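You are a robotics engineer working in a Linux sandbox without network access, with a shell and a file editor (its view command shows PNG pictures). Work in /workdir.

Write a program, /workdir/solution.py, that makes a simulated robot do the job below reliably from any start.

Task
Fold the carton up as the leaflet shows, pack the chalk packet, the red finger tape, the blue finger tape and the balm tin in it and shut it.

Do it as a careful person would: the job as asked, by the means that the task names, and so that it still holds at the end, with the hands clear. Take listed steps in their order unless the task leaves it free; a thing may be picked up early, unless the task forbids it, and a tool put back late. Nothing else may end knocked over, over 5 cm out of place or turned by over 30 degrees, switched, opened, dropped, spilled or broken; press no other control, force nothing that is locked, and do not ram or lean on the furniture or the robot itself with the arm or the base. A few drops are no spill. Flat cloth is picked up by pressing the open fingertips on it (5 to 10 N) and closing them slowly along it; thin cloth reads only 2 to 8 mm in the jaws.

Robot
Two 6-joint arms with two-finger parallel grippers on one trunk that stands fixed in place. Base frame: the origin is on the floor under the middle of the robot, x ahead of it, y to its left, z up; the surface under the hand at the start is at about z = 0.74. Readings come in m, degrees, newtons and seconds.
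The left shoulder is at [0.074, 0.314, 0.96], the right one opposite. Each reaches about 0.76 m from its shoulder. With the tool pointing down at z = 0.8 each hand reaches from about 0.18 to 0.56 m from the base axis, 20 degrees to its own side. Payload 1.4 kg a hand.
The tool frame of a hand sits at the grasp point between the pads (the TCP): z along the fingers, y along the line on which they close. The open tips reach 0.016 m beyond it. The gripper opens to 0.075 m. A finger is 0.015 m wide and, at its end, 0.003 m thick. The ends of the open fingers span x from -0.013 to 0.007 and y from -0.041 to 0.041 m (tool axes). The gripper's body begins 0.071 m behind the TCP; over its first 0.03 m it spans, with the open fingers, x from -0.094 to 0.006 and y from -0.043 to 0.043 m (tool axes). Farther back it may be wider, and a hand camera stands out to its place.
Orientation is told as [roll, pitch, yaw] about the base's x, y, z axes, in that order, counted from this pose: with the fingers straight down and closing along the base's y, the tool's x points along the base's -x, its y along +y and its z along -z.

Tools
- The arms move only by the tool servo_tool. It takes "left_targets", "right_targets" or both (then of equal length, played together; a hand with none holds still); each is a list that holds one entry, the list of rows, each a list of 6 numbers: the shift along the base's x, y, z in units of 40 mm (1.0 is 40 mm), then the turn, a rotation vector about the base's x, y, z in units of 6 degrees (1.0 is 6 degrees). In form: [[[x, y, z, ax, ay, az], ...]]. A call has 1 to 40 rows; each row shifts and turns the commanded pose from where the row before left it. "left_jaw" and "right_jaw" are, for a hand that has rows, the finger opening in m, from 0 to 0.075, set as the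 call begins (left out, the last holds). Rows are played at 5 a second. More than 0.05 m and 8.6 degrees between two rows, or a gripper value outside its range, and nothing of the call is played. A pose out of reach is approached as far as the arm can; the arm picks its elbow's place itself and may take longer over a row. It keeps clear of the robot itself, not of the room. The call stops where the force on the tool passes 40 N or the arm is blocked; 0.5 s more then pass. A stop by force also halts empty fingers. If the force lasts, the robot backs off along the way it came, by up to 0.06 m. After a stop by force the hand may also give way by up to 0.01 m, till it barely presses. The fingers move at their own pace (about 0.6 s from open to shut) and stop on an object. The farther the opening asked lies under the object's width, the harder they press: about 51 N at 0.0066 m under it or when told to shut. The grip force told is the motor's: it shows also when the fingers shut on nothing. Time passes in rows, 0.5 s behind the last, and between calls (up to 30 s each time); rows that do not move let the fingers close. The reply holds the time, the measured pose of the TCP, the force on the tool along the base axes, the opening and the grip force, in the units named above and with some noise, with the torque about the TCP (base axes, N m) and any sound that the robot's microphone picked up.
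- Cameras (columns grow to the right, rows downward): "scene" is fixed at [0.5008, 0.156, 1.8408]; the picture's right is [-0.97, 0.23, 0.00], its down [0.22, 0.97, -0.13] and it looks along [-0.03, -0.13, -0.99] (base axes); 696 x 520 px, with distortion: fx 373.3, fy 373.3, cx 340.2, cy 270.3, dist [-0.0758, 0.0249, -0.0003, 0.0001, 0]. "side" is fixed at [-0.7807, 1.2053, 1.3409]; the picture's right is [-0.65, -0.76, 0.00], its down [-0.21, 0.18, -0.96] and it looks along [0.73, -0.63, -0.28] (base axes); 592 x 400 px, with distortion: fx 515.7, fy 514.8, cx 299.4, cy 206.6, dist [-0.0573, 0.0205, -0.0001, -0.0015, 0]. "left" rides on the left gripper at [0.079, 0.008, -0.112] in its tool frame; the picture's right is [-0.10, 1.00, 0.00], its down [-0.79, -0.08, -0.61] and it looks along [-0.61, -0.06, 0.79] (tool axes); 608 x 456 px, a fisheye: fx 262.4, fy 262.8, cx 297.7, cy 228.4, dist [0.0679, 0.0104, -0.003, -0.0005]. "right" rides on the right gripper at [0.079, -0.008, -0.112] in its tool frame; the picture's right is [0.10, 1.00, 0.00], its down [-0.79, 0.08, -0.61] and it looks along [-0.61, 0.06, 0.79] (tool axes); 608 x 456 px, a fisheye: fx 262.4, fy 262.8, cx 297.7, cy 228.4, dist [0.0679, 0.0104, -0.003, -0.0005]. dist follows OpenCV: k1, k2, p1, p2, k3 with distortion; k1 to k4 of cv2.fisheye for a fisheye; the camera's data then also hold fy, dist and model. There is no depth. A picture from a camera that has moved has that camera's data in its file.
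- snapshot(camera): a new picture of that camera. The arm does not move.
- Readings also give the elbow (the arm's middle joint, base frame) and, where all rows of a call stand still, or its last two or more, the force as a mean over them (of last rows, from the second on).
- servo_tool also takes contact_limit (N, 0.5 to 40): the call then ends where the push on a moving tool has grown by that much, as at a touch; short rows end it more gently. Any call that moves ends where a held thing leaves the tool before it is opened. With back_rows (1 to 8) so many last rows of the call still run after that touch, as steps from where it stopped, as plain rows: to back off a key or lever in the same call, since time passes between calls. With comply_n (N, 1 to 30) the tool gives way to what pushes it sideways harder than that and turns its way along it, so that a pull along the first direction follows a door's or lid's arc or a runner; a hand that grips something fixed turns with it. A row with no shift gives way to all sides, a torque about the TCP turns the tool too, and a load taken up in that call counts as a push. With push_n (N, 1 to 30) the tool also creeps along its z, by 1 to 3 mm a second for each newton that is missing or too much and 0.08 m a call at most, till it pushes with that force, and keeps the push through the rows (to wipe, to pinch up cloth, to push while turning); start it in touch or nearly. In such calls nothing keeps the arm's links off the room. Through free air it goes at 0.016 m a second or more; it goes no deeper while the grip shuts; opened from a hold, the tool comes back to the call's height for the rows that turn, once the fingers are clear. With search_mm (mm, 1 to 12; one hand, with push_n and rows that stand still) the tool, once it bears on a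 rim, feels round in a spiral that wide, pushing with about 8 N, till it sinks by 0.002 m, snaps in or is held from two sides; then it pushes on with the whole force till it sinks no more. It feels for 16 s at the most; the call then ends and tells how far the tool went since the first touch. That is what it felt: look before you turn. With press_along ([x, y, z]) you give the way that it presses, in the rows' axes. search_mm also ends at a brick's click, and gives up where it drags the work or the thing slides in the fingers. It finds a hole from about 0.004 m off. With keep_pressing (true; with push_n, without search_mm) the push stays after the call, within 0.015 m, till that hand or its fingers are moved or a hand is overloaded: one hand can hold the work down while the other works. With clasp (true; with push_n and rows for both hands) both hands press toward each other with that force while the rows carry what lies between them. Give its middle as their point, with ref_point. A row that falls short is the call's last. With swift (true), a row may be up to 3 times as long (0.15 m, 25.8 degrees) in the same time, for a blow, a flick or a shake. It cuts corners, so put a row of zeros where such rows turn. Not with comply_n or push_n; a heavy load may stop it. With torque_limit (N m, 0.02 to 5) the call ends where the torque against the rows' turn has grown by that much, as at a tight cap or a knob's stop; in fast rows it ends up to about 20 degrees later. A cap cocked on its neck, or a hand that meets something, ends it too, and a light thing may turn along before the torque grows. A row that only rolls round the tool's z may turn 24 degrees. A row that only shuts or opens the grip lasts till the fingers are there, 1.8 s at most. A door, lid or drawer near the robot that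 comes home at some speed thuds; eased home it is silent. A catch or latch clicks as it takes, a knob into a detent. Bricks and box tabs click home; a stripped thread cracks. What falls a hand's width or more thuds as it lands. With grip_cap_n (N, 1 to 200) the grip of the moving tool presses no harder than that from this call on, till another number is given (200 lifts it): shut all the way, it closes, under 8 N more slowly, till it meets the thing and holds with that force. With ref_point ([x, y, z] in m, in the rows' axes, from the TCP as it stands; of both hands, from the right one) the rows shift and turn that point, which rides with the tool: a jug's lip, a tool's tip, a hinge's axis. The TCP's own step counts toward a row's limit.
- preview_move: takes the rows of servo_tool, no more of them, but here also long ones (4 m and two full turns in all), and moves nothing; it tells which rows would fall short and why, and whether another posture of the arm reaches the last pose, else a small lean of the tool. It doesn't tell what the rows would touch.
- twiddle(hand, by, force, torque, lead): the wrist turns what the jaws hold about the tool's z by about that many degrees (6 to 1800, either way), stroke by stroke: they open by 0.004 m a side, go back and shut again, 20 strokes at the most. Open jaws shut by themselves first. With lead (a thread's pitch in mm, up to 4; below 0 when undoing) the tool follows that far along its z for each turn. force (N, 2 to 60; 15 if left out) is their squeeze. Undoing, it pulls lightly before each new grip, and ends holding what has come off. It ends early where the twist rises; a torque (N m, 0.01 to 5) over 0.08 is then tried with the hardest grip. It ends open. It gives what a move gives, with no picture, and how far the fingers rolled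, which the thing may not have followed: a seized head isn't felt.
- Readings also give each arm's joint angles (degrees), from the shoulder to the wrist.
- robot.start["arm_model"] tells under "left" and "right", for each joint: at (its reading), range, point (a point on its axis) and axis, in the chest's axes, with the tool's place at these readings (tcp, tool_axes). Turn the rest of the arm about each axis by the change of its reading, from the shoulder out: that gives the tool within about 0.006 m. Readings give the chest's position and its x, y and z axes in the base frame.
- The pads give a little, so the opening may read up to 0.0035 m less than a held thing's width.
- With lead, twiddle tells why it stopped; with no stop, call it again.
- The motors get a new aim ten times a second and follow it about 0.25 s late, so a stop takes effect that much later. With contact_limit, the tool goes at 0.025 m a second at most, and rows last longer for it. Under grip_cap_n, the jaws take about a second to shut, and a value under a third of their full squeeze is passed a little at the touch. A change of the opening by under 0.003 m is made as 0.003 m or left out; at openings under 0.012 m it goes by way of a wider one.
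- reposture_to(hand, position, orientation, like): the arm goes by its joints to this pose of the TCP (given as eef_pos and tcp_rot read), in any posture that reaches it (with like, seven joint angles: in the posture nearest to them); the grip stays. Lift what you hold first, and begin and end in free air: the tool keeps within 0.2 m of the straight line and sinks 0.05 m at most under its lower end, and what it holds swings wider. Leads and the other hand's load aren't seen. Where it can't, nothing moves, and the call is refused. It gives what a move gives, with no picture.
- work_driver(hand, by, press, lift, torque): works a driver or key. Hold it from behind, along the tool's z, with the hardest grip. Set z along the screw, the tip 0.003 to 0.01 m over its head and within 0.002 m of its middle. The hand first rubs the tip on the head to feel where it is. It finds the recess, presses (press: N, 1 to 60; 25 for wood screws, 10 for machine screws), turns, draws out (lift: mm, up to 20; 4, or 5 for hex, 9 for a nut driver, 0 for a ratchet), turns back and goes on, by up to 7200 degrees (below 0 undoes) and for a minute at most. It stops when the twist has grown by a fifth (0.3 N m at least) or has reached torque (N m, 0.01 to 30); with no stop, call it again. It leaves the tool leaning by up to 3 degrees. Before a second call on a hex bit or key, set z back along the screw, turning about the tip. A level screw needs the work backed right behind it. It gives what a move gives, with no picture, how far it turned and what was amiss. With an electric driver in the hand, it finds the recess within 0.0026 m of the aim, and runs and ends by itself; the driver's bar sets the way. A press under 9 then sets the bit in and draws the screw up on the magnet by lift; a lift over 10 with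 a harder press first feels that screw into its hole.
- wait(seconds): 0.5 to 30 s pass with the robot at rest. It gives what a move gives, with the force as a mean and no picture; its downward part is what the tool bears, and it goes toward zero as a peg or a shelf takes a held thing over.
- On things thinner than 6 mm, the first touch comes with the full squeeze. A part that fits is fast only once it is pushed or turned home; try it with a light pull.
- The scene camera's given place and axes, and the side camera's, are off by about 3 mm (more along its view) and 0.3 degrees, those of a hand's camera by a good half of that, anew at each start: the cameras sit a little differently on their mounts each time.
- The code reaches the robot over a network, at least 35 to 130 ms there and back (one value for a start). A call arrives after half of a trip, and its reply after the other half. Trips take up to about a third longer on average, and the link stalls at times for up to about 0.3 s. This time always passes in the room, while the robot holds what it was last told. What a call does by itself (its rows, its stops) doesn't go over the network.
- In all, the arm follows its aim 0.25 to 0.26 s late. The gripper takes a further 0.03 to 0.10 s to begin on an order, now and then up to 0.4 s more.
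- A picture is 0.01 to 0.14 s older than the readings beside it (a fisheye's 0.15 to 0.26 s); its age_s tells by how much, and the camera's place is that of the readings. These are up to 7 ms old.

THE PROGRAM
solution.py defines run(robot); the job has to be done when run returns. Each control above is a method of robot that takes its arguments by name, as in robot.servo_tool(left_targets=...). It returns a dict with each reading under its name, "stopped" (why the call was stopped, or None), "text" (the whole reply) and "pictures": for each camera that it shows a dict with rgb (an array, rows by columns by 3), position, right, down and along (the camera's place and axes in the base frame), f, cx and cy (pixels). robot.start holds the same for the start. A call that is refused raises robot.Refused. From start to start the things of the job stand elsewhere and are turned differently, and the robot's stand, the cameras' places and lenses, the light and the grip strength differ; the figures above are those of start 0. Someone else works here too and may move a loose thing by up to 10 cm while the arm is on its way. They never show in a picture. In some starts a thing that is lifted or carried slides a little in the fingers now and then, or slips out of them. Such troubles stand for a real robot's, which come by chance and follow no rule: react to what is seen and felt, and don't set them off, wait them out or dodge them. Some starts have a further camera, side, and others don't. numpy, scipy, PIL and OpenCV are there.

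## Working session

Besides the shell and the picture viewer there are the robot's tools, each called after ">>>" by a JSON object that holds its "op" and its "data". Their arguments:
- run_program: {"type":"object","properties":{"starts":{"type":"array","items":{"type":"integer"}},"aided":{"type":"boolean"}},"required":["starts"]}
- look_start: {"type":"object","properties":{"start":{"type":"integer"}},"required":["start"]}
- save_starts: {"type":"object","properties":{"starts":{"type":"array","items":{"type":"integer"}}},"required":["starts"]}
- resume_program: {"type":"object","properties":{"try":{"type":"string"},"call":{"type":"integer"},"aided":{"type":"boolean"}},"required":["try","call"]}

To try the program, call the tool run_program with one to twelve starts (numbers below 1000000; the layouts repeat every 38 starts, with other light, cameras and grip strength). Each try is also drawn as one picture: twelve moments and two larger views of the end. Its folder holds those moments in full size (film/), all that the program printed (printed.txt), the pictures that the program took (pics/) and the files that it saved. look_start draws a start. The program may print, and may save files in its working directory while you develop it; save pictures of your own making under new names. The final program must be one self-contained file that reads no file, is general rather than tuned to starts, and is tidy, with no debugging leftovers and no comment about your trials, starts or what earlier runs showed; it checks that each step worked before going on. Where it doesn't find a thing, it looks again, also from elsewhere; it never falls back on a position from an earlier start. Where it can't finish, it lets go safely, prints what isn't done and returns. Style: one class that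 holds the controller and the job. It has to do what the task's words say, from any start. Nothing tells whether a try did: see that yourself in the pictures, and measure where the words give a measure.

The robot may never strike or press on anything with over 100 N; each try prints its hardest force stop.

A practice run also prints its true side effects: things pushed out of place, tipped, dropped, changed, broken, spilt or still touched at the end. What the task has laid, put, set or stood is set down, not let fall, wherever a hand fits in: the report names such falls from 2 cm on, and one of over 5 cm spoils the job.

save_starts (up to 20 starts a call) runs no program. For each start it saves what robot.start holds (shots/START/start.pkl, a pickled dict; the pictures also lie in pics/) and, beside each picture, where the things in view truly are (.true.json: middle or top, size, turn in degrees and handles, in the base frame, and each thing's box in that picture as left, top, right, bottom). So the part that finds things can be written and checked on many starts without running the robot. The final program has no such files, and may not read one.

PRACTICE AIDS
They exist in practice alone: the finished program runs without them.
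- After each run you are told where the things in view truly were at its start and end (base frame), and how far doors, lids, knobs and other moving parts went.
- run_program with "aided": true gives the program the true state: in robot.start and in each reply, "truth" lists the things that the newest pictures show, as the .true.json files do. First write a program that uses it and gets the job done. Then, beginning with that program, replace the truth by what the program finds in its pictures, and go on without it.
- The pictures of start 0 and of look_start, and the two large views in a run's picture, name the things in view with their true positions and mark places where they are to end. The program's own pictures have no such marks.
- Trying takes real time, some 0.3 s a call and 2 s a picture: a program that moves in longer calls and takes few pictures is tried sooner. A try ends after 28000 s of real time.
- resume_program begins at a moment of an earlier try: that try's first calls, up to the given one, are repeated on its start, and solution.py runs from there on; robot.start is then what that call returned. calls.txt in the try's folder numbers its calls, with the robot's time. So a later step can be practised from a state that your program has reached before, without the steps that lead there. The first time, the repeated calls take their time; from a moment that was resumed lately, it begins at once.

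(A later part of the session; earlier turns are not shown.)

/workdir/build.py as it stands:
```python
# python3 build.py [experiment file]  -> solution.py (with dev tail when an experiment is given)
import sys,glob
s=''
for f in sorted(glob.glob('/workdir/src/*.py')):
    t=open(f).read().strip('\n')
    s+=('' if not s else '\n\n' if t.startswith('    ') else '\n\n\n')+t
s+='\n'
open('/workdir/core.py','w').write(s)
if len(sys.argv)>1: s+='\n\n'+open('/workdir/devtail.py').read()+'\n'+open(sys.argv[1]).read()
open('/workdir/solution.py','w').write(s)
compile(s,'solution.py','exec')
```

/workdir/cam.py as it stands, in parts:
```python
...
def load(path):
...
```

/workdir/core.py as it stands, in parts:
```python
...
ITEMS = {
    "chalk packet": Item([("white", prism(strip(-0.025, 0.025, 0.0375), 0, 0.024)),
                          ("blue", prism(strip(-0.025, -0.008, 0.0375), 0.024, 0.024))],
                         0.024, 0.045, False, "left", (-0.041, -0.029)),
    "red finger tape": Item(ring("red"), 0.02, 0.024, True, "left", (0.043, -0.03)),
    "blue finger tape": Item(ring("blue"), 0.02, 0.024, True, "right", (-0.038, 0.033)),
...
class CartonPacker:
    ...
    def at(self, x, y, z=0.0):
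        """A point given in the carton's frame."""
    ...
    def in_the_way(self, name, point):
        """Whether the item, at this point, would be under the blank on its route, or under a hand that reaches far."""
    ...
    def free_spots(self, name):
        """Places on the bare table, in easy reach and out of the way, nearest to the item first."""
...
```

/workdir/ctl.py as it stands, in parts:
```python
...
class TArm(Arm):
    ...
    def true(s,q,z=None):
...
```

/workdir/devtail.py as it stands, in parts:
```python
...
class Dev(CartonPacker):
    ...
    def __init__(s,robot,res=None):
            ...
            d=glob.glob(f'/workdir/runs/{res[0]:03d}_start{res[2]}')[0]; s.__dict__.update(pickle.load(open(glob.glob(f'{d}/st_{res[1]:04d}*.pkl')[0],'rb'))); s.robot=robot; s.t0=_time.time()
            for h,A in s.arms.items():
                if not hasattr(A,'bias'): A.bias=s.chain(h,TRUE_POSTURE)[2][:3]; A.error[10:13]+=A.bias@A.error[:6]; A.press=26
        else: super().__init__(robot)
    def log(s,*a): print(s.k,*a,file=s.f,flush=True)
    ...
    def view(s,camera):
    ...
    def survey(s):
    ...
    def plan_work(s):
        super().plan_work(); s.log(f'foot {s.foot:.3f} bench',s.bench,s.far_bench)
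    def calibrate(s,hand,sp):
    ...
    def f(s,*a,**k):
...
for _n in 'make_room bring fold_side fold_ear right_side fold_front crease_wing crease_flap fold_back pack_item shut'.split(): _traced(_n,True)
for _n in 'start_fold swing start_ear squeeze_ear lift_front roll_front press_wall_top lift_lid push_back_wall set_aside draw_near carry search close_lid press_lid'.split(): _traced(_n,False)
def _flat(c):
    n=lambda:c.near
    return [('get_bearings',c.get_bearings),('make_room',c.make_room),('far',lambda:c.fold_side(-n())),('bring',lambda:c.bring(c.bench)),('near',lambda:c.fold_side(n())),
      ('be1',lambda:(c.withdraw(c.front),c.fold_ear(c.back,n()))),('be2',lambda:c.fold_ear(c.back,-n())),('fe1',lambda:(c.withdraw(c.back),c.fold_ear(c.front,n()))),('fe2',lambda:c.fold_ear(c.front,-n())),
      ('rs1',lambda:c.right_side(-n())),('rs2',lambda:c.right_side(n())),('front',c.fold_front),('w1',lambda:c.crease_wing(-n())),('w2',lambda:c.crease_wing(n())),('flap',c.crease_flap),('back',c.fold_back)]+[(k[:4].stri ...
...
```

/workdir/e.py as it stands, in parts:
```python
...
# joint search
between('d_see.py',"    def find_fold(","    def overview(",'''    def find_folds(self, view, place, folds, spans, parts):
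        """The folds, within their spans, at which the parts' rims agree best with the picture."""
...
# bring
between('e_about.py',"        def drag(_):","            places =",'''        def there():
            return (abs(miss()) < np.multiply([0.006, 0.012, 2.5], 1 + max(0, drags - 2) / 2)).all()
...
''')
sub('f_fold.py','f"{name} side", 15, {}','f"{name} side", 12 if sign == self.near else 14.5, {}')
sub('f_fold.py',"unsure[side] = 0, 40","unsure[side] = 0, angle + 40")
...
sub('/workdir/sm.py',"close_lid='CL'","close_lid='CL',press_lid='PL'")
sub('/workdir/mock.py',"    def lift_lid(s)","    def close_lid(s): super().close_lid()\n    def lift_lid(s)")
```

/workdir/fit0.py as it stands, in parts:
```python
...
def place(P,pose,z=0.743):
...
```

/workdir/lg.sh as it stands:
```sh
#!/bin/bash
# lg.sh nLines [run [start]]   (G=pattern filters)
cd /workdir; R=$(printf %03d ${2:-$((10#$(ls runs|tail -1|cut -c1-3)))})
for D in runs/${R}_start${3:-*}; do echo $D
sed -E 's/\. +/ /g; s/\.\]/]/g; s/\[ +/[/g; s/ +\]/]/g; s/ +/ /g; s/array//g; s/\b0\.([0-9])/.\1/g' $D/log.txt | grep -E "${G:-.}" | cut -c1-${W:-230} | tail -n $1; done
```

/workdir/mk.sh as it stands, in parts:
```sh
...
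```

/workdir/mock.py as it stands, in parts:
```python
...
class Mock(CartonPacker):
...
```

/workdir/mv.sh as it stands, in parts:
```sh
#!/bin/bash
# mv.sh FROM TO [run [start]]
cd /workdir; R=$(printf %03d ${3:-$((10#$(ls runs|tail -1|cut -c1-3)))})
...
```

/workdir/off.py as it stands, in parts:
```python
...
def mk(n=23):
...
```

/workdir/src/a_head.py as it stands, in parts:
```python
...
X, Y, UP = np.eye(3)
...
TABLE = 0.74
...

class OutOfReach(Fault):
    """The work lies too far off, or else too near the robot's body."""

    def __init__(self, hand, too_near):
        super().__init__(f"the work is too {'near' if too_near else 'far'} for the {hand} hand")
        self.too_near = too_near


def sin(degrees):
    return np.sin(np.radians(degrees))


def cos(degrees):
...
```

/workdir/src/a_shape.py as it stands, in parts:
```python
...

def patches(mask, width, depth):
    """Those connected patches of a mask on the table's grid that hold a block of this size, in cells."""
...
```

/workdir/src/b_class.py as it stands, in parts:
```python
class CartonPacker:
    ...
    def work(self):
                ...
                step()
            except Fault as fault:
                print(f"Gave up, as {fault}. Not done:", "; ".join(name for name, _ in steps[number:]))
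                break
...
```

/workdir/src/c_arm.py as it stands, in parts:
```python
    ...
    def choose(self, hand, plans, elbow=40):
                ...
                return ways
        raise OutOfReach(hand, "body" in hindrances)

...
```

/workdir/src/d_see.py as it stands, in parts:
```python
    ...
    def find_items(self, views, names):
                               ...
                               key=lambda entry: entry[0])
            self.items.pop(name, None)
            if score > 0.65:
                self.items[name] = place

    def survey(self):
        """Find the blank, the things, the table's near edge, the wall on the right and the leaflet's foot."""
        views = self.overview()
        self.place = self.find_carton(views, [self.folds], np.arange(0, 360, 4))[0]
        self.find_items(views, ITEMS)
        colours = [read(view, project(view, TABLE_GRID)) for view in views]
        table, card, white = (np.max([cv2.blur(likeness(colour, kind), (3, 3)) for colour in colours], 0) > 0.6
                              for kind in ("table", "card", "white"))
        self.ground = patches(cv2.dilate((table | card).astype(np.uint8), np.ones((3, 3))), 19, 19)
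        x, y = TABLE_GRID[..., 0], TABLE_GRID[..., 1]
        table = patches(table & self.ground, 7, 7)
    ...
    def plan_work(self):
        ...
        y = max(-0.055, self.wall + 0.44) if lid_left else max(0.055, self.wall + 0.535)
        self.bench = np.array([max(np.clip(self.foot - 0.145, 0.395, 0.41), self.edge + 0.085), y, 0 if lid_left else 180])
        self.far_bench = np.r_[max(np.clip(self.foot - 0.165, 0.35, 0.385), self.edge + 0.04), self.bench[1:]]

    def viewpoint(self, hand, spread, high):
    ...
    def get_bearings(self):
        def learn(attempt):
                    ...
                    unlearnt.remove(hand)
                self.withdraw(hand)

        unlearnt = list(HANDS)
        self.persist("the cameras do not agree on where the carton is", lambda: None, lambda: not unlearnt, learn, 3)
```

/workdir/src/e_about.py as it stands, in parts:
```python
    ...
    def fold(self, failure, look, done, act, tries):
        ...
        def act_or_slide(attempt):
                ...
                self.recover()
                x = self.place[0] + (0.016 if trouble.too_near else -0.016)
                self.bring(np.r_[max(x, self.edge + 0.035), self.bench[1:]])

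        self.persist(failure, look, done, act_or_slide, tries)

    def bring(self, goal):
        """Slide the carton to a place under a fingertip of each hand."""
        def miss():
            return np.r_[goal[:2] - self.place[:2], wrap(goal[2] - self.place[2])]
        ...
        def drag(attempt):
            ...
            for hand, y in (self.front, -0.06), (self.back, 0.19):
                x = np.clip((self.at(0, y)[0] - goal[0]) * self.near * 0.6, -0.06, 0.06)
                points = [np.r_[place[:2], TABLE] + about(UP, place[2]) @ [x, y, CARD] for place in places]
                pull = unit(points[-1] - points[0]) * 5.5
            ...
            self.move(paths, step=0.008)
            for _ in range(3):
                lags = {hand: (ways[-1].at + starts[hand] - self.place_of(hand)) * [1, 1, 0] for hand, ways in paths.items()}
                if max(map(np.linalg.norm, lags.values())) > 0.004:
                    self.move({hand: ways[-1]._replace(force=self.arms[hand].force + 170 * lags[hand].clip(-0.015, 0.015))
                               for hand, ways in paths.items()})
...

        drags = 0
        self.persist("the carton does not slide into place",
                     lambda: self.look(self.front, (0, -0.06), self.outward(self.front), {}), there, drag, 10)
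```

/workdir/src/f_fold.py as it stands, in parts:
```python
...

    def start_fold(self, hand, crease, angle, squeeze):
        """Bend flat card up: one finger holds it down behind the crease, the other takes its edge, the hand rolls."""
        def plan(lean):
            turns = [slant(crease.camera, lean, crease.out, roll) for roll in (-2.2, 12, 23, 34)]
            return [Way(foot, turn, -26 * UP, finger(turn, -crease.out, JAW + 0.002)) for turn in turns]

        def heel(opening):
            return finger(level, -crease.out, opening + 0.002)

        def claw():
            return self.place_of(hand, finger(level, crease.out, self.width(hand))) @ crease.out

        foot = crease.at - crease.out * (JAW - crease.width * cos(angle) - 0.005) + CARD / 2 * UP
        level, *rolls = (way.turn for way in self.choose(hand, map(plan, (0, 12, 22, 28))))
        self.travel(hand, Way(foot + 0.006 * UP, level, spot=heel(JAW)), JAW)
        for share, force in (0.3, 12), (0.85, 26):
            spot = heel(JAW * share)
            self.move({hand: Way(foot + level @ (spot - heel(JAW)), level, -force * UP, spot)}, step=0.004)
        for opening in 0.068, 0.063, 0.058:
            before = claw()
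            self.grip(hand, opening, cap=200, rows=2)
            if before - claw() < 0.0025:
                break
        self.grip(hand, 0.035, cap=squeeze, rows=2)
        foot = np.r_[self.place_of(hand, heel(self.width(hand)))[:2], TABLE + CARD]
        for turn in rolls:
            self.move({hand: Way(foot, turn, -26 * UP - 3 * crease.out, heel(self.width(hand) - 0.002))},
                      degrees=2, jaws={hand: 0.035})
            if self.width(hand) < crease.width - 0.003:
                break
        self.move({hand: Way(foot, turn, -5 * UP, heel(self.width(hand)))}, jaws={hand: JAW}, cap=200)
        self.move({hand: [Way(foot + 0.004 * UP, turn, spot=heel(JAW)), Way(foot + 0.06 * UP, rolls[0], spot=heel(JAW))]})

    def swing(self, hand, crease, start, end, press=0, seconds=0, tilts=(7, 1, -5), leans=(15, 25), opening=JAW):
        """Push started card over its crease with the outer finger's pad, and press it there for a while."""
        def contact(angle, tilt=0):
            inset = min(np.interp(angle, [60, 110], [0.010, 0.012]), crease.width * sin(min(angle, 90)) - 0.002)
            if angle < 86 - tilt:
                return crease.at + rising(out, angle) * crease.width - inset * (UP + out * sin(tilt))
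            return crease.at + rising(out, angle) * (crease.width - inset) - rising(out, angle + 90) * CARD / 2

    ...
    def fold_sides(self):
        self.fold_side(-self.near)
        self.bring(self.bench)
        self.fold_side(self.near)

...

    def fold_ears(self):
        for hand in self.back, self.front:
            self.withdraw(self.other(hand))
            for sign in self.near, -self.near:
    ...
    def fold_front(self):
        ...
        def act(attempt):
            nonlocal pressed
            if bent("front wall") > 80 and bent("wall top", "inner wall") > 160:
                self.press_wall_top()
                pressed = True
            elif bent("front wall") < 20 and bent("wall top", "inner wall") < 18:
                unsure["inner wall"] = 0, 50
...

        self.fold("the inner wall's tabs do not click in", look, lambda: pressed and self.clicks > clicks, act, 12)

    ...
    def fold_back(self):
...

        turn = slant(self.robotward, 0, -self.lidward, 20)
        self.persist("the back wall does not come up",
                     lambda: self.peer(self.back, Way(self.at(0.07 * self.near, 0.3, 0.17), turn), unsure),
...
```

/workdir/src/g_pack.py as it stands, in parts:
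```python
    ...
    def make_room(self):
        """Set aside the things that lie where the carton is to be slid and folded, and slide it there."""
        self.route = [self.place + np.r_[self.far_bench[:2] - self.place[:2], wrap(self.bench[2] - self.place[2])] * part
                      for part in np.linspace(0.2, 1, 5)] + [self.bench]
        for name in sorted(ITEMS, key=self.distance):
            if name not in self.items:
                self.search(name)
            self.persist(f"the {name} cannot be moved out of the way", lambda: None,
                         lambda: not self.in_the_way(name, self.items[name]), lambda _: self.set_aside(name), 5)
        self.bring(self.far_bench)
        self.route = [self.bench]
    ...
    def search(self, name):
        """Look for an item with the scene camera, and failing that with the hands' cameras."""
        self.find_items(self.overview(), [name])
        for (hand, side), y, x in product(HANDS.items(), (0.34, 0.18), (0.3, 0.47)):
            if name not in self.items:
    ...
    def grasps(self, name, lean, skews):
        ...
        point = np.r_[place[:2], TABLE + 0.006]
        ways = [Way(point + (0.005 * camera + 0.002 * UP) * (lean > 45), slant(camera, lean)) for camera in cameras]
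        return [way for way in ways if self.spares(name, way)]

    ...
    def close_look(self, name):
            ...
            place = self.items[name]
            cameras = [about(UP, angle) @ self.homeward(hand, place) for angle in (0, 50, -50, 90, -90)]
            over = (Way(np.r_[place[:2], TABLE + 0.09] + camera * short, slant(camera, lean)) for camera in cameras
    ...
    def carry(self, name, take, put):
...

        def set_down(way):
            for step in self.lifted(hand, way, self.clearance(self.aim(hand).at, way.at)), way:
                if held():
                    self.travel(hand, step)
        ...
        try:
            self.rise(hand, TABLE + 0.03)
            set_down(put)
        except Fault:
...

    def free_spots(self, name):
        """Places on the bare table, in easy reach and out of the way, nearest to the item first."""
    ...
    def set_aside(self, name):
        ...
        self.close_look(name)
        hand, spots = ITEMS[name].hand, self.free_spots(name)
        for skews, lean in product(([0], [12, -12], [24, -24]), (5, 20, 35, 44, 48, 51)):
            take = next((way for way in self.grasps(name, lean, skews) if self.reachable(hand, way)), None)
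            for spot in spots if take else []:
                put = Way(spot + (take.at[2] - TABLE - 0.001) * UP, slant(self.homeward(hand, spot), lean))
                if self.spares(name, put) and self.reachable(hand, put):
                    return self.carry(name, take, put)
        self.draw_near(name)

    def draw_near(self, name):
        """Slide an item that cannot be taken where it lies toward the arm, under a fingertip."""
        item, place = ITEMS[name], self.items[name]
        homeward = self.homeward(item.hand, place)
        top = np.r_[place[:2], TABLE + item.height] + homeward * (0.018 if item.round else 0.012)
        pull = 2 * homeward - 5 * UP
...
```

```bash
cd /workdir && cat mock.py; ls shots | wc -l; cat pv.py
```

```text
# kinematic mock: no physics, truth for vision; reports Faults and hull conflicts
import sys,json,pickle,traceback
from off import *
import os; SEED=int(os.environ.get('SEED',0))
class Ref(Exception): pass
class Mock(CartonPacker):
    def __init__(s,n):
        class R: start=pickle.load(open(f'/workdir/shots/{n}/start.pkl','rb')); Refused=Ref
        s.w={h:JAW for h in HANDS}; s.n=n; s.out=[]; s.rowsn=0; s.stage=''; s.carrying=None; s.seenw=set(); s.ready=False
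        super().__init__(R); s.ready=True; s.rng=np.random.default_rng(n+SEED)
        for a in s.arms.values(): a.error=s.rng.normal(size=len(ARM_ERROR))*ARM_ERROR*.8
        d=json.load(open(f'/workdir/shots/{n}/pics/000_scene.true.json')); T=d if isinstance(d,list) else d['things']
        for c in 'side','left','right':
            try: d=json.load(open(f'/workdir/shots/{n}/pics/000_{c}.true.json')); T+=d if isinstance(d,list) else d['things']
            except FileNotFoundError: pass
        s.true={}
        for t in T:
            if 'centre' not in t or 'yaw' not in t: continue
            k=t['name']; k=('red ' if t['centre'][1]>0 else 'blue ')+k if k=='finger tape' else k
            s.true.setdefault(k,np.r_[t['centre'][:2],t['yaw']])
    def joints(s,h): return s.arms[h].goal if s.ready else super().joints(h)
    def load(s,h): return np.zeros(6)
    def width(s,h): return s.w[h]
    def call(s,control,**a):
        if control=='snapshot': return s.robot.start
        return dict(text='',stopped=None)
    def peer(s,*a):
        super().peer(*a); return s.view('scene') if s.stage=='shut' else None
    def view(s,c): return super().view(c) if c=='scene' else None
    def note(s,v,u): pass
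    def bring(s,goal):
        if goal is not s.bench and goal is not s.far_bench: s.out.append(f'[{s.stage[-5:]} {goal[0]:.3f}]')
        super().bring(goal); s.place=goal+s.rng.uniform(-1,1,3)*[.006,.012,2.5]
    def warn(s,*a):
        k=(s.stage,a[0])
        if k not in s.seenw: s.seenw.add(k); s.out.append(f'{s.stage}:'+' '.join(str(x) for x in a))
    def send(s,commands,extras):
        for h,cs in commands.items():
            s.arms[h].command=cs[-1]; s.rowsn+=len(cs)/len(commands)+3/len(commands)
            if h+'_jaw' in extras: s.w[h]=max(extras[h+'_jaw'],.048 if s.carrying else 0)
    def play(s,plans,*a,**k):
        for h,plan in plans.items():
            for r in plan:
                tcp,turn=s.true_pose(h,r[:6]); H=hull(Way(tcp,turn,spot=np.zeros(3))); H[[0,5]]=tcp+(np.array([[0,1,0],[0,-1,0]])*(s.w[h]/2+.003)+TIP)@turn.T
                if H[:,1].min()<s.wall: s.warn('wall',round(H[:,1].min()-s.wall,3))
                if not s.clear_of_room(Way(tcp,turn,spot=np.zeros(3))): s.warn('room',h[0],tcp.round(2))
                if H[:,2].min()<TABLE-.002: s.warn('table',round(H[:,2].min()-TABLE,3))
                if (tcp+GRIPPER_CORNERS@turn.T)[:,0].min()<CHEST_FRONT-.005: s.warn('chest',h[0],tcp.round(2))
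                if r[2]<np.radians(22): s.warn('stretch',h[0],tcp.round(2))
                for name,p in s.items.items():
                    if name!=s.carrying and name not in s.packed and any(np.linalg.norm(q[:2]-p[:2])<ITEMS[name].radius+.004 and q[2]<TABLE+.028 for q in H): s.warn('hit '+name[:4],h[0])
        super().play(plans,*a,**k)
    packed=()
    def survey(s):
        super().survey(); s.edge=.16 if s.n in(4,9,25) else s.edge; s.ground=(TABLE_GRID[...,0]>s.edge)&(TABLE_GRID[...,0]<s.edge+.55)&(TABLE_GRID[...,1]>s.wall); s.place=s.true['carton'].copy(); s.items={k:s.true[k].copy() for k in ITEMS if k in s.true}
        if s.n==4: s.leaflet=TABLE_GRID[(TABLE_GRID[...,0]>.54)&(TABLE_GRID[...,0]<.75)&(abs(TABLE_GRID[...,1])<.22)]
        for k in ITEMS: s.items.setdefault(k,np.array([.33,.45,0]))
    def find_item(s,v,name,c,span,cell):
        if v is not None: return super().find_item(v,name,c,span,cell)
        return (1,s.items[name]) if np.linalg.norm(s.items[name][:2]-c[:2])<span else (0,None)
    def calibrate(s,hand,spread):
        for k in range(12): s.move({hand:s.viewpoint(hand,spread,k<5)},step=.025,degrees=7)
        return True
    def recover(s):
        x=sys.exc_info()[1]
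        if x and not(isinstance(x,OutOfReach) and traceback.extract_tb(x.__traceback__)[0].name=='act_or_slide'): s.warn('FAULT',x,[f.name for f in traceback.extract_tb(x.__traceback__)][2:5]); s.carrying=None
        super().recover()
    def carry(s,name,take,put):
        s.carrying=name; s.out.append(f"({name[:3]} {np.degrees(np.arccos(-take.turn[2,2])):.0f})"); super().carry(name,take,put); s.carrying=None
        if np.linalg.norm(put.at[:2]-s.place[:2])<.07: s.packed=(*s.packed,name)
    def draw_near(s,name): s.carrying=name; s.out.append('(draw)'); super().draw_near(name); s.carrying=None
    def which(s,c):
        return min(('right side','left side','inner wall','right wing','left wing','flap'),key=lambda p:abs((c.at-s.at(0,0))@(about(UP,s.place[2])@PANELS[p].outward)-PANELS[p].crease)+(('wing' in p)!=((c.at-s.at(0,0))@s.lidward>.15) and p!='flap'))
    def start_fold(s,h,c,*a): super().start_fold(h,c,*a); s.folds[s.which(c)]=22
    def swing(s,h,c,*a,**k): super().swing(h,c,*a,**k); p=s.which(c); s.folds[p]=56 if p=='flap' else 92
    def fold_ear(s,hand,sign): s.ear=f"{SIDE_NAMES[sign]} {'back' if hand==s.back else 'front'} ear"; super().fold_ear(hand,sign)
    def right_side(s,sign): s.folds[f'{SIDE_NAMES[sign]} side']=82; super().right_side(sign)
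    def start_ear(s,*a): super().start_ear(*a); s.folds[s.ear]=45
    def squeeze_ear(s,*a): super().squeeze_ear(*a); s.folds[s.ear]=88
    def lift_front(s): super().lift_front(); s.folds['front wall']=45
    def roll_front(s):
        s.place_of=lambda *a:np.zeros(3)
        try: super().roll_front()
        finally: del s.place_of
    def press_wall_top(s): super().press_wall_top(); s.clicks+=2
    def lift_lid(s): super().lift_lid(); s.folds['back wall']=18
    def work(s):
        for name,step in s.steps():
            s.stage=step.__name__
            try: step()
            except Fault as f: s.out.append(f'GAVE UP {f}'); break
def one(n):
    c=Mock(n)
    try: c.work()
    except Exception as x: c.out.append(repr(x)+str([(f.name,f.lineno) for f in traceback.extract_tb(x.__traceback__)][-3:]))
    return f'{n}: {c.rowsn/5:.0f}s '+' '.join(c.out)
if __name__=='__main__':
    from multiprocessing import Pool
    with Pool() as p:
        for r in p.imap(one,[int(a) for a in sys.argv[1:]] or range(38)): print(r[:420],flush=True)
98
from tr import *
ims=[]
for k in sys.argv[2:]:
    f=glob.glob(f'runs/{sys.argv[1]}/p{int(k):04d}*.pkl')[0]; v,d=load(f)
    ims.append(draw(v,d['place']if 0 else np.r_[d['place']],{**d['folds'],**{k:x for k,x in d['ang'].items() if k in PARTS}},text=f[-11:-4]))
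sheet(ims,min(3,len(ims)),sc=.8 if len(ims)>2 else 1)
```

```bash
cd /workdir && > x_extra.py && python3 build.py && cat off.py tr.py | head -70; ls runs/092_start64/st_*; ./mv.sh 262 345 92 64
```

```text
import pickle,sys
sys.path.insert(0,'/workdir')
from core import *
np.set_printoptions(precision=3,suppress=True,linewidth=200)
def mk(n=23):
    class R: start=pickle.load(open(f'/workdir/shots/{n}/start.pkl','rb'))
    return CartonPacker(R)
def feas(c,h,ways):
    q=c.posture(h,ways[0]); m=99; el=0; px=9
    for w in ways:
        if q is None: return None
        q=c.solve(h,w.at-w.turn@w.spot,w.turn,q)
        if q is None: return None
        L=c.arms[h].limits; m=min(m,np.degrees(np.minimum(q-L[:,0],L[:,1]-q))[[0,1,3,4,5]].min()); el=max(el,np.degrees(q[2]))
        p,R=c.chain(h,q)[:2]; px=min(px,*[(p+R@v)[0] for v in([-.044,.075,-.09],[-.044,-.075,-.09],[.1,0,-.12])])
    return round(m),round(el),round(px,2)
def feas(c,h,ways):
    q=c.posture(h,ways[0]); m=99; el=999; px=9
    for w in ways:
        if q is None: return None
        q=c.solve(h,w.at-w.turn@w.spot,w.turn,q)
        if q is None: return None
        L=c.arms[h].limits; m=min(m,np.degrees(np.minimum(q-L[:,0],L[:,1]-q))[[0,1,3,4,5]].min()); el=min(el,np.degrees(q[2]))
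        p,R=c.chain(h,q)[:2]; px=min(px,*[(p+R@v)[0] for v in([-.044,.075,-.09],[-.044,-.075,-.09],[.1,0,-.12])])
    return f'{m:.0f},{el:.0f},{px:.2f}'
from off import *
import glob,time,os
def load(f):
    d=pickle.load(open(f,'rb')); rgb=cv2.imread(f[:-3]+'png')[...,::-1]
    light=np.log(cv2.GaussianBlur(rgb.astype(np.float32),(0,0),.7)+2)
    v=SimpleNamespace(**d['view']); v.colour=np.dstack([light[...,0]-light[...,1],light[...,2]-light[...,1],light.mean(2)])-d['table']; v.rgb=rgb
    if 'seed' in d or os.environ.get('NEW'):
        t=v.colour[(abs(v.colour)<[.06,.06,.8]).all(2)]; v.colour=v.colour-(np.median(t,0) if len(t)>3000 else 0)
    v.colour=v.colour.astype(np.float32)
    if not hasattr(v,'bare'): v.bare=getattr(v,'edge',0),9
    d['unsure']=pickle.load(open(f[:-3]+'uns','rb')) if os.path.exists(f[:-3]+'uns') else None
    return v,d
def draw(v,place,folds,sc=1,text=''):
    im=np.ascontiguousarray(np.clip(255*(v.rgb[...,::-1]/255.)**.75,0,255).astype(np.uint8)); im=cv2.resize(im,None,fx=sc,fy=sc,interpolation=cv2.INTER_CUBIC)
    s=seek_rims(v,*panel_frames(place,folds),2)
    if s:
        for p,f,cl in zip(s.pixels,s.found,s.clear): cv2.circle(im,tuple(((p+.5)*sc).astype(int).tolist()),1,(0,255,0) if f>.5 else (0,0,255) if cl>.5 else (255,0,0),-1)
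    cv2.putText(im,text,(3,16),0,.55,(0,255,255),1)
    return im
def sheet(ims,cols,out='m1.png',sc=1):
    H=max(i.shape[0] for i in ims);W=max(i.shape[1] for i in ims)
    ims=[cv2.copyMakeBorder(i,0,H-i.shape[0],0,W-i.shape[1],0) for i in ims]
    while len(ims)%cols: ims.append(ims[0]*0)
    cv2.imwrite(out,cv2.resize(np.vstack([np.hstack(ims[i:i+cols]) for i in range(0,len(ims),cols)]),None,fx=sc,fy=sc,interpolation=cv2.INTER_AREA))
runs/092_start64/st_0262.pkl
262 r [-185 462 141] err [-1.6 2.4 1.5] dr [0 0 0] F [0 0 -1] w 75.1 g .1
265 r [-378 277 92] err [0 -1.5 1.6] dr [0 0 -1] F [0 0 0] w 75.1 g .0
272 r [-383 270 52] err [1 -.9 1.6] dr [0 0 0] F [0 0 0] w 75.1 g .1
274 r [-382 270 8] err [-.1 .2 2.1] dr [0 0 0] F [0 0 0] w 75.1 g .0
275 r [-381 270 5] err [-1 .1 -1.2] dr [0 0 0] F [0 0 1] w 47.6 g 12.8
277 r [-380 270 25] err [-1.6 .7 -5.3] dr [0 0 0] F [0 0 1] w 47.6 g 12.9
279 r [-381 270 43] err [-1.1 .6 -6.7] dr [0 0 0] F [-1 0 2] w 47.6 g 12.9
281 r [-430 324 53] err [2.3 1.1 3.3] dr [0 0 0] F [1 0 -1] w 47.6 g 12.4
282 r [-430 324 53] err [1.9 1.1 3] dr [0 0 0] F [0 0 -1] w 47.6 g 12.3
284 r [-428 325 7] err [-.6 1.5 1.7] dr [0 0 0] F [0 0 0] w 47.6 g 12.5
285 r [-428 325 6] err [-.2 .8 1.2] dr [0 0 0] F [0 0 0] w 58.5 g .1
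287 r [-428 325 64] err [-.4 .7 -5.7] dr [0 0 0] F [0 0 1] w 58.5 g .0
290 r [-269 74 95] err [4.2 3.6 4.8] dr [1 -1 0] F [1 0 -1] w 75.1 g .1
307 r [-263 83 57] err [3 1.5 6.9] dr [0 0 0] F [1 0 -2] w .0 g 44.4
309 r [-262 84 29] err [.8 1.6 4.1] dr [0 0 0] F [0 0 -1] w .0 g 45.1
311 r [-211 172 55] err [-.6 -.1 -5.5] dr [0 1 0] F [0 0 1] w .0 g 44.9
314 r [-230 141 85] err [-1.7 -1.2 -5] dr [0 1 0] F [0 0 1] w 75.1 g .1
319 r [-265 86 95] err [3.5 2.8 4.6] dr [0 -1 0] F [0 0 0] w 75.1 g .1
336 r [-259 95 53] err [-.4 2.9 2.9] dr [0 0 0] F [0 0 0] w .0 g 44.3
338 r [-260 96 27] err [-.2 2.1 2.4] dr [0 0 0] F [0 0 0] w .0 g 44.5
340 r [-208 184 56] err [-1.9 .4 -4.2] dr [0 1 0] F [0 0 1] w .0 g 44.3
343 r [-237 139 92] err [3.5 1 2.3] dr [0 -1 0] F [-1 0 0] w 75.1 g .2
```

```bash
cd /workdir && cat > t3.py <<'E'
from off import *
d=pickle.load(open('runs/092_start64/st_0262.pkl','rb'))
c=mk(26); c.__dict__.update(d)
for h,A in c.arms.items():
    A.bias=c.chain(h,TRUE_POSTURE)[2][:3]; A.error[10:13]+=A.bias@A.error[:6]
c.route = [c.place + np.r_[c.far_bench[:2] - c.place[:2], wrap(c.bench[2] - c.place[2])] * part for part in np.linspace(0.2, 1, 5)] + [c.bench]
print(np.array(c.free_spots('blue finger tape')))
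c.items['blue finger tape']=np.r_[c.at(-.428,.325)[:2],0]; print(c.items)
print(np.array(c.free_spots('balm tin')))
im=np.zeros(c.ground.shape+(3,),np.uint8); im[c.ground]=100
for i in range(0,im.shape[0]):
    for j in range(0,im.shape[1],1):
        if (i+j)%4==0 and c.in_the_way('balm tin',TABLE_GRID[i,j]): im[i,j,2]=255
cv2.imwrite('m1.png',cv2.resize(im[::-1,::-1],None,fx=2,fy=2,interpolation=0))
E
python3 t3.py; time ./mk.sh
```

```text
[[ 0.565 -0.375  0.74 ]]
{'chalk packet': array([ 0.632,  0.404, 78.   ]), 'red finger tape': array([0.502, 0.471, 0.   ]), 'blue finger tape': array([ 0.565, -0.374,  0.   ]), 'balm tin': array([ 0.593, -0.077,  0.   ])}
[]
5: (draw) 
11: GAVE UP balm tin does not get into carton
12: pack:stretch r [0.38 0.09 0.84] 
17: get_bearings:chest l [0.27 0.02 0.96] 
19: (draw) (draw) (bal 48) 
20: get_bearings:chest l [0.23 0.48 1.02] 
25: [_ears 0.380] 
31: (blu 48) 
32: (cha 48) 
real	3m59.891s
user	7m42.244s
sys	0m0.995s
```

View /workdir/m1.png

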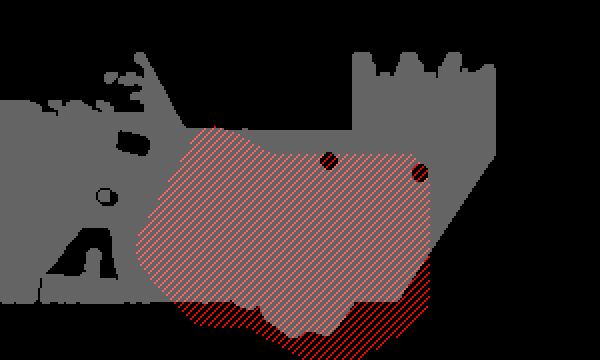

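```bash
cd /workdir && python3 -c "
import cv2,numpy as np
a=cv2.imread('runs/092_start64/p0004sc.png');b=cv2.imread('runs/092_start64/p0008sc.png')
cv2.imwrite('m1.png',np.hstack([a,b]))"
```

```text
(no output)
```

View /workdir/m1.png

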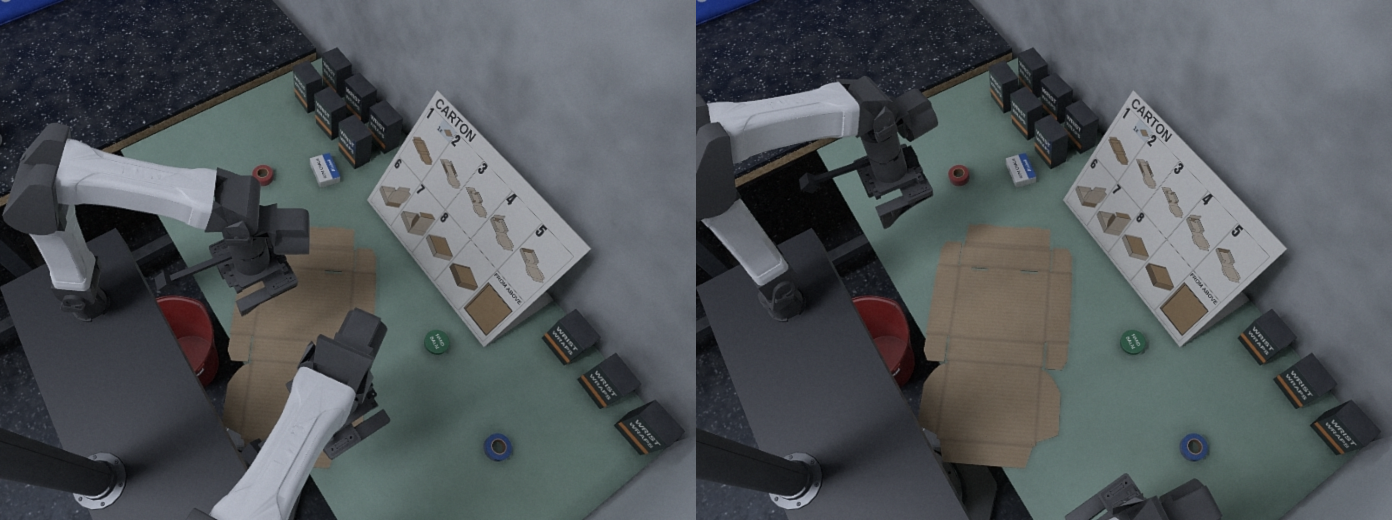

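```bash
cd /workdir && cat > t3.py <<'E'
from mock import *
for n in range(38):
    c=Mock(n); o=[]
    for k in ITEMS:
        if k not in c.true: o.append(k[:3]+'?'); continue
        p=c.true[k]; d=np.linalg.norm(p[:2]-c.arms[ITEMS[k].hand].points[0,:2])
        if d>.6: o.append(f"{k[:3]} {p[:2].round(2)} d={d:.3f}"+(f" skew {wrap(2*(p[2]-np.degrees(np.arctan2(*(p[:2]-c.arms['left'].points[0,:2])[::-1]))))/2:.0f}" if k[0]=='c' else ''))
    if o: print(n,*o)
E
python3 t3.py; python3 mock.py 11 5 19
```

```text
5 blu [ 0.76 -0.29] d=0.695
11 blu [ 0.69 -0.41] d=0.643
12 bal [ 0.69 -0.34] d=0.628
15 cha [0.67 0.24] d=0.609 skew 52 blu [ 0.63 -0.51] d=0.610
18 blu [ 0.67 -0.25] d=0.610
19 cha [0.74 0.4 ] d=0.684 skew -87 bal [ 0.74 -0.26] d=0.683
20 cha [0.65 0.48] d=0.618 skew -10
22 bal [ 0.67 -0.38] d=0.613
29 bal [ 0.66 -0.35] d=0.607
31 blu [ 0.72 -0.41] d=0.674
32 bal [ 0.71 -0.29] d=0.653
37 cha [0.72 0.28] d=0.658 skew -10 blu [ 0.66 -0.41] d=0.608
11: 1310s (cha 26) (red 8) (blu 44) (blu 17) (bal 35) (bal 20) (bal 20) (bal 20) (bal 20) (bal 20) (bal 20) GAVE UP the balm tin does not get into the carton
5: 1239s (bal 20) (cha 8) (red 8) (draw) (blu 44) (blu 17) (bal 26)
19: 1293s (red 5) (blu 5) (draw) (draw) (cha 35) (cha 17) (red 8) (blu 17) (bal 48) (bal 26)
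```

```bash
cd /workdir && python3 sm.py 81 43 | cut -c1-900; ./lg.sh 300 81 43 | grep -A22 "pack_item blue"; ./lg.sh 300 92 57 | head -16;  ./lg.sh 300 81 43 | head -4
```

```text
43:|room@252 asideba C|br ....|s P 4 P 28/22 S 90|br ..|s P 31/22 S 95|e E 45 Q 82/86|e E 48 Q 88|e E 49 Q 90|e E 79/86 Q 79/86|rs 83? S 91?|rs 88?|fr@795 P 15/9 L 44,20/11 R 87,32/108 R 87,29/109 R 88,32/109 R 87,24/100 R ♪  T |w P 24 S 97|w P 28 S 97|fl P 26 S 59|bk@1299 LL 17 PB 33|cha@1367 C|red C|blu asidebl C C|bal C|shut@1579 CL PL 88?,91,52/85|end@1745
1447 #### pack_item blue finger tape t=1674 real=1488
1458 ri [.411 .059] 180.1 q=239,.60 e=[-.6 -.6 .1]
1458 item blue .00 None 
1467 item blue .81 [.756 -.299 0] e=[-2 -4] z=.75 tilt=0
1467 > set_aside blue finger tape
1472 item blue .78 [.757 -.299 0] e=[-1 -4] z=.75 tilt=0
1474 > carry blue finger tape
1500 ri [.411 .059] 180.1 q=247,.64 e=[-.5 -.6 .1]
1500 item blue .00 None 
1509 item blue .89 [.569 -.436 0] e=[-0 -3] z=.75 tilt=0
1511 > carry blue finger tape
1536 ri [.415 .057] 179.6 q=248,.66 e=[3.9 -2.7 -.4]
1536 item blue .85 [.375 .096 0] e=[3 -1] z=.753 tilt=0
1536 #### pack_item balm tin t=1785 real=1553
1541 ri [.414 .056] 179.8 q=230,.61 e=[2.4 -3.3 -.2]
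1541 item balm .00 None 
1550 item balm .85 [.518 -.346 0] e=[-0 -3] z=.75 tilt=0
1554 > carry balm tin
1579 ri [.415 .056] 179.7 q=233,.62 e=[3.5 -3.3 -.3]
1579 item balm .81 [.457 .09 0] e=[5 -1] z=.753 tilt=0
1579 #### shut t=1834 real=1583
1590 le [.412 .055] 179.9 q=343,.78 e=[.2 -4.4 -.1] rw=99/90
1590 > close_lid
runs/092_start57
8 survey [.523 .139 147.648] off [1.097 4.888] edge .350 wall -.490 {'chal': ([.74, .41, 282]), 'red ': ([.45, .38, 0]), 'blue': ([.5 , -.22, 0]), 'balm': ([.74, -.26, 0])}
8 foot .755 bench [.435 .055 180] [.39 .055 180]
128 calibrated left True [-.2 .6 .9 .1 -.6 6.6] [6.2 9 -.5 .6 -1.1 -2.5]
255 calibrated right True [.3 .8 1.2 -2.7 1 3.4] [-2.5 4.2 .9 0 2.7 -.7]
257 #### make_room t=241 real=305
257 > set_aside red finger tape
262 item red .88 [.445 .378 0] e=[-1 1] z=.75 tilt=0
264 > carry red finger tape
281 > set_aside blue finger tape
288 item blue .87 [.503 -.223 0] e=[-0 2] z=.75 tilt=0
290 > carry blue finger tape
307 #### bring t=292 real=355
312 le [.524 .137] 147.5 q=.67 e=[.9 -2 -.5]
339 le [.408 .066] 170.9 q=.67 e=[-.1 1 -.1]
366 le [.394 .057] 178.1 q=.59 e=[-.7 .7 .1]
runs/081_start43
8 survey [.455 .092 153.699] off [3.355 -1.708] edge .300 wall -.555 {'chal': ([.55, .34, 176]), 'red ': ([.41, .39, 0]), 'blue': ([.76, -.3 , 0]), 'balm': ([.6 , -.27, 0])}
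8 foot .715 bench [.41 .055 180] [.385 .055 180]
128 calibrated left True [.7 .9 .8 .7 .7 1.1] [-.9 .3 .8 2.5 -1.9 1.6] [16.1 -1.5 -1.8 2 -0 -1.4]
```

```bash
cd /workdir && cat > ed.py <<'E'
from sub import *
between('a_head.py','class OutOfReach','def sin(','''class OutOfReach(Fault):
    """The work would have to lie farther ahead by `shift`, or nearer if that is negative."""

    def __init__(self, hand, shift):
        super().__init__(f"the work is too {'near' if shift > 0 else 'far'} for the {hand} hand")
        self.shift = shift


''')
sub('c_arm.py','raise OutOfReach(hand, "body" in hindrances)','raise OutOfReach(hand, 0.016 if "body" in hindrances else -0.016)')
sub('e_about.py','''                x = self.place[0] + (0.016 if trouble.too_near else -0.016)
                self.bring(np.r_[max(x, self.edge + 0.035), self.bench[1:]])
''','''                self.bring(max(self.place[0] + trouble.shift, self.edge + 0.04))
''')
sub('e_about.py','''    def bring(self, goal):
        """Slide the carton to a place under a fingertip of each hand."""
''','''    def bring_back(self):
        if self.place[0] > self.bench[0] + 0.02:
            self.bring(self.bench[0])

    def bring(self, ahead):
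        """Slide the carton, under a fingertip of each hand, till it lies square at the bench and so far ahead."""
''')
sub('e_about.py','''                x = np.clip((self.at(0, y)[0] - goal[0]) * self.near * 0.6, -0.06, 0.06)
''','''                x = self.near * np.clip((self.at(0, y)[0] - ahead) * 0.6, -0.06, min(0.06, ahead - self.edge - 0.025))
''')
sub('e_about.py','''        drags = 0
        self.persist(''','''        goal, drags = np.r_[ahead, self.bench[1:]], 0
        self.persist(''')
sub('d_see.py','self.edge + 0.085), y,','self.edge + 0.07), y,')
sub('d_see.py','''        self.far_bench = np.r_[max(np.clip(self.foot - 0.165, 0.35, 0.385), self.edge + 0.04), self.bench[1:]]
''','''        self.first_bench = np.r_[max(np.clip(self.foot - 0.165, 0.35, 0.385), self.edge + 0.04), self.bench[1:]]
''')
sub('g_pack.py','self.far_bench[:2]','self.first_bench[:2]')
sub('g_pack.py','self.bring(self.far_bench)','self.bring(self.first_bench[0])')
sub('f_fold.py','        self.bring(self.bench)\n','        self.bring(max(self.bench[0], self.edge + 0.114))\n')
sub('f_fold.py','''    def fold_ears(self):
''','''    def fold_ears(self):
        self.bring_back()
''')
sub('f_fold.py','''        turn = slant(self.robotward, 0, -self.lidward, 20)
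        self.persist("the back wall''','''        self.bring_back()
        turn = slant(self.robotward, 0, -self.lidward, 20)
        self.persist("the back wall''')
between('f_fold.py','    def start_fold(','    def swing(','''    def start_fold(self, hand, crease, angle, squeeze):
        """Bend flat card up: one finger holds it down behind the crease, the other takes its edge, the hand rolls."""
        def plan(lean):
            turns = [slant(crease.camera, lean, crease.out, roll) for roll in (-2.2, 12, 23, 34)]
            return [Way(foot, turn, -self.arms[hand].press * UP, finger(turn, -crease.out, JAW + 0.002)) for turn in turns]

        foot = crease.at - crease.out * (JAW - crease.width * cos(angle) - 0.005) + CARD / 2 * UP
        if foot[0] < self.edge + 0.03:
            raise OutOfReach(hand, self.edge + 0.038 - foot[0])
        ways = self.choose(hand, map(plan, (0, 12, 22, 28)))
        try:
            self.pinch(hand, crease, ways, squeeze)
        except Stopped:
            self.arms[hand].press = max(17, self.arms[hand].press - 3)
            raise

    def pinch(self, hand, crease, ways, squeeze):
        """The inner finger is the heel, which has to bear the press so that the outer one, the claw, can slide."""
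        def heel(opening):
            return finger(level, -crease.out, opening + 0.002)

        def claw():
            return self.place_of(hand, finger(level, crease.out, self.width(hand))) @ crease.out

        def heel_bears():
            return self.now[hand + "_torque"] @ axis < -0.15 * self.now[hand + "_wrist_force"][2] * JAW / 2

        (foot, level, press, _), axis = ways[0], np.cross(crease.out, UP)
        self.travel(hand, Way(foot + 0.006 * UP, level, spot=heel(JAW)), JAW)
        for share, force in (0.3, -12 * UP), (0.85, press):
            way = Way(foot + level @ (heel(JAW * share) - heel(JAW)), level, force, heel(JAW * share))
            self.move({hand: way}, step=0.004)
        for roll in 1, 2, 3, 4:
            if heel_bears():
                break
            self.move({hand: way._replace(turn=about(axis, roll) @ level)})
        for opening in 0.068, 0.063, 0.058:
            before = claw()
            self.grip(hand, opening, cap=200, rows=2)
            if before - claw() < 0.0025:
                break
        self.grip(hand, 0.035, cap=squeeze, rows=2)
        foot = np.r_[self.place_of(hand, heel(self.width(hand)))[:2], TABLE + CARD]
        for way in ways[1:]:
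            self.move({hand: Way(foot, way.turn, press - 3 * crease.out, heel(self.width(hand) - 0.002))},
                      degrees=2, jaws={hand: 0.035})
            if self.width(hand) < crease.width - 0.003:
                break
        self.move({hand: Way(foot, way.turn, -5 * UP, heel(self.width(hand)))}, jaws={hand: JAW}, cap=200)
        self.move({hand: [Way(foot + UP * z, turn, spot=heel(JAW)) for z, turn in ((0.004, way.turn), (0.06, ways[1].turn))]})

''')
between('f_fold.py','''            if bent("front wall") > 80 and''','''            elif bent("front wall") < 20 and''','''            pressed = bent("front wall") > 80 and not pressed       # only the rolled-in inner wall keeps it so upright
            if pressed:
                self.press_wall_top()
''')
sub('f_fold.py','self.clicks > clicks, act, 12)','self.clicks > clicks, act, 18)')
between('b_class.py','            except Fault as fault:\n                print(f"Gave','                break','''            except Exception as trouble:
                print(f"Gave up: {trouble}. Not done:", "; ".join(name for name, _ in steps[number:]))
''')
between('d_see.py','    def survey(','        x, y = TABLE_GRID','''    def survey(self):
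        """Find the blank, the things, the table's near edge, the wall on the right and the leaflet's foot."""
        views = self.overview()
        self.place = self.find_carton(views, [self.folds], np.arange(0, 360, 4))[0]
        self.find_items(views, ITEMS)
        table, card, white = (chart(views, kind) for kind in ("table", "card", "white"))
        for name, place in self.items.items():
            card |= np.linalg.norm(TABLE_GRID[..., :2] - place[:2], axis=2) < ITEMS[name].radius + 0.012
        self.ground = patches(cv2.dilate((table | card).astype(np.uint8), np.ones((3, 3))), 19, 19)
''')
sub('d_see.py','''                self.withdraw(hand)

        unlearnt''','''                self.withdraw(hand)
                self.ground |= chart([self.view(hand)], "table")

        unlearnt''')
sub('a_shape.py','def patches(','''def chart(views, kind):
    """Where on the table's grid any of the views shows a kind of surface."""
    return np.max([cv2.blur(likeness(read(view, project(view, TABLE_GRID)), kind), (3, 3)) for view in views], 0) > 0.6


def patches(''')
# things
sub('g_pack.py','''            if name not in self.items:
                self.search(name)
            self.persist(f"the {name} cannot be moved out of the way", lambda: None,
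''','''            self.persist(f"the {name} cannot be moved out of the way", lambda: self.search(name),
''')
sub('g_pack.py','''        """Look for an item with the scene camera, and failing that with the hands' cameras."""
        self.find_items(self.overview(), [name])
''','''        """Look for an item whose place is not known with the scene camera, and failing that with the hands' cameras."""
        if name not in self.items:
            self.find_items(self.overview(), [name])
''')
sub('d_see.py','''            self.items.pop(name, None)
''','')
between('g_pack.py','        for _ in range(3):\n            place = self.items[name]','            cameras = [about(UP, angle) @ self.homeward(hand, place)','''        for _ in range(3):
            self.search(name)
            place = self.items[name]
''')
sub('g_pack.py','''                self.search(name)
                continue
''','''                del self.items[name]
                continue
''')
sub('g_pack.py','''        ways = [Way(point + (0.005 * camera + 0.002 * UP) * (lean > 45), slant(camera, lean)) for camera in cameras]
''','''        short = ramp(lean, 44, 54) * 0.012        # at full stretch the fingertips take the item short of its middle
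        ways = [Way(point + short * (camera + UP / 2), slant(camera, lean)) for camera in cameras]
''')
sub('g_pack.py','(5, 20, 35, 44, 48, 51)','(5, 20, 35, 44, 48, 51, 54)')
between('g_pack.py','        try:\n            self.rise(hand, TABLE + 0.03)','    def free_spots','''        for way in put, put, take, take:
            try:
                return set_down(way)
            except Fault as fault:
                print("Trying again:", fault)
                for each in self.lost:
                    self.take_over(each)
        raise Fault(f"the {name} cannot be set down")

''')
sub('g_pack.py','''        def set_down(way):
''','''        def set_down(way):
            self.rise(hand, TABLE + 0.03)
''')
between('g_pack.py','        hand, spots = ITEMS[name].hand','    def draw_near','''        hand, spots = ITEMS[name].hand, self.free_spots(name)
        takes = ((way, lean) for skews, lean in product(([0], [12, -12], [24, -24]), (5, 20, 35, 44, 48, 51, 54))
                 for way in self.grasps(name, lean, skews) if self.reachable(hand, way))
        take = None
        for take, lean in takes:
            for spot in spots:
                put = Way(spot + (take.at[2] - TABLE - 0.001) * UP, slant(self.homeward(hand, spot), lean))
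                if self.spares(name, put) and self.reachable(hand, put):
                    return self.carry(name, take, put)
        if take or ITEMS[name].round:
            raise Fault(f"the {name} cannot be set aside")
        self.draw_near(name)

''')
sub('g_pack.py','''homeward * (0.018 if item.round else 0.012)''','homeward * 0.012')
sub('g_pack.py','"""Slide an item that cannot be taken where it lies toward','"""Slide a packet that cannot be taken where it lies toward')
sub('/workdir/devtail.py',"lambda:c.bring(c.bench)","lambda:c.bring(max(c.bench[0],c.edge+.114))")
sub('/workdir/devtail.py',"s.bench,s.far_bench","s.bench,s.first_bench")
sub('/workdir/devtail.py',"('be1',lambda:(c.withdraw","('be1',lambda:(c.bring_back(),c.withdraw")
sub('/workdir/devtail.py',"""            for h,A in s.arms.items():
""","""            if hasattr(s,'far_bench'): s.plan_work(); del s.far_bench
            for h,A in s.arms.items():
""")
sub('/workdir/devtail.py',"    def play(s,plans","""    def steps(s):
        def logged(f):
            try: f()
            except Exception as x: s.log('EXC',[(f.name,f.lineno) for f in traceback.extract_tb(x.__traceback__)],repr(x)); raise
        return [(n,lambda f=f:logged(f)) for n,f in super().steps()]
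    def search(s,name):
        if name not in s.items: s.log(' > search',name)
        super().search(name)
    def play(s,plans""")
sub('/workdir/devtail.py'," carry search "," carry ")
between('/workdir/mock.py','    def bring(s,goal)','    def warn','''    def bring(s,x):
        if x not in (s.bench[0],s.first_bench[0]): s.out.append(f'[{s.stage[-5:]} {x:.3f}]')
        super().bring(x); s.place=np.r_[x,s.bench[1:]]+s.rng.uniform(-1,1,3)*[.006,.012,2.5]
''')
sub('/workdir/mock.py',"if c=='scene' else None\n    def note","if c=='scene' or s.stage=='get_bearings' else None\n    def note")
E
python3 ed.py && python3 build.py && grep -n "far_bench" -r src devtail.py mock.py; grep -c "click" runs/092_start{47,53,74}/log.txt; grep click runs/092_start{47,53,74,60}/log.txt
```

```text
devtail.py:12:            if hasattr(s,'far_bench'): s.plan_work(); del s.far_bench
runs/092_start47/log.txt:1
runs/092_start53/log.txt:1
runs/092_start74/log.txt:1
runs/092_start47/log.txt:999    SOUND heard: click, click
runs/092_start53/log.txt:977    SOUND heard: click, click
runs/092_start74/log.txt:1023    SOUND heard: click, click
runs/092_start60/log.txt:921    SOUND heard: click, click
```

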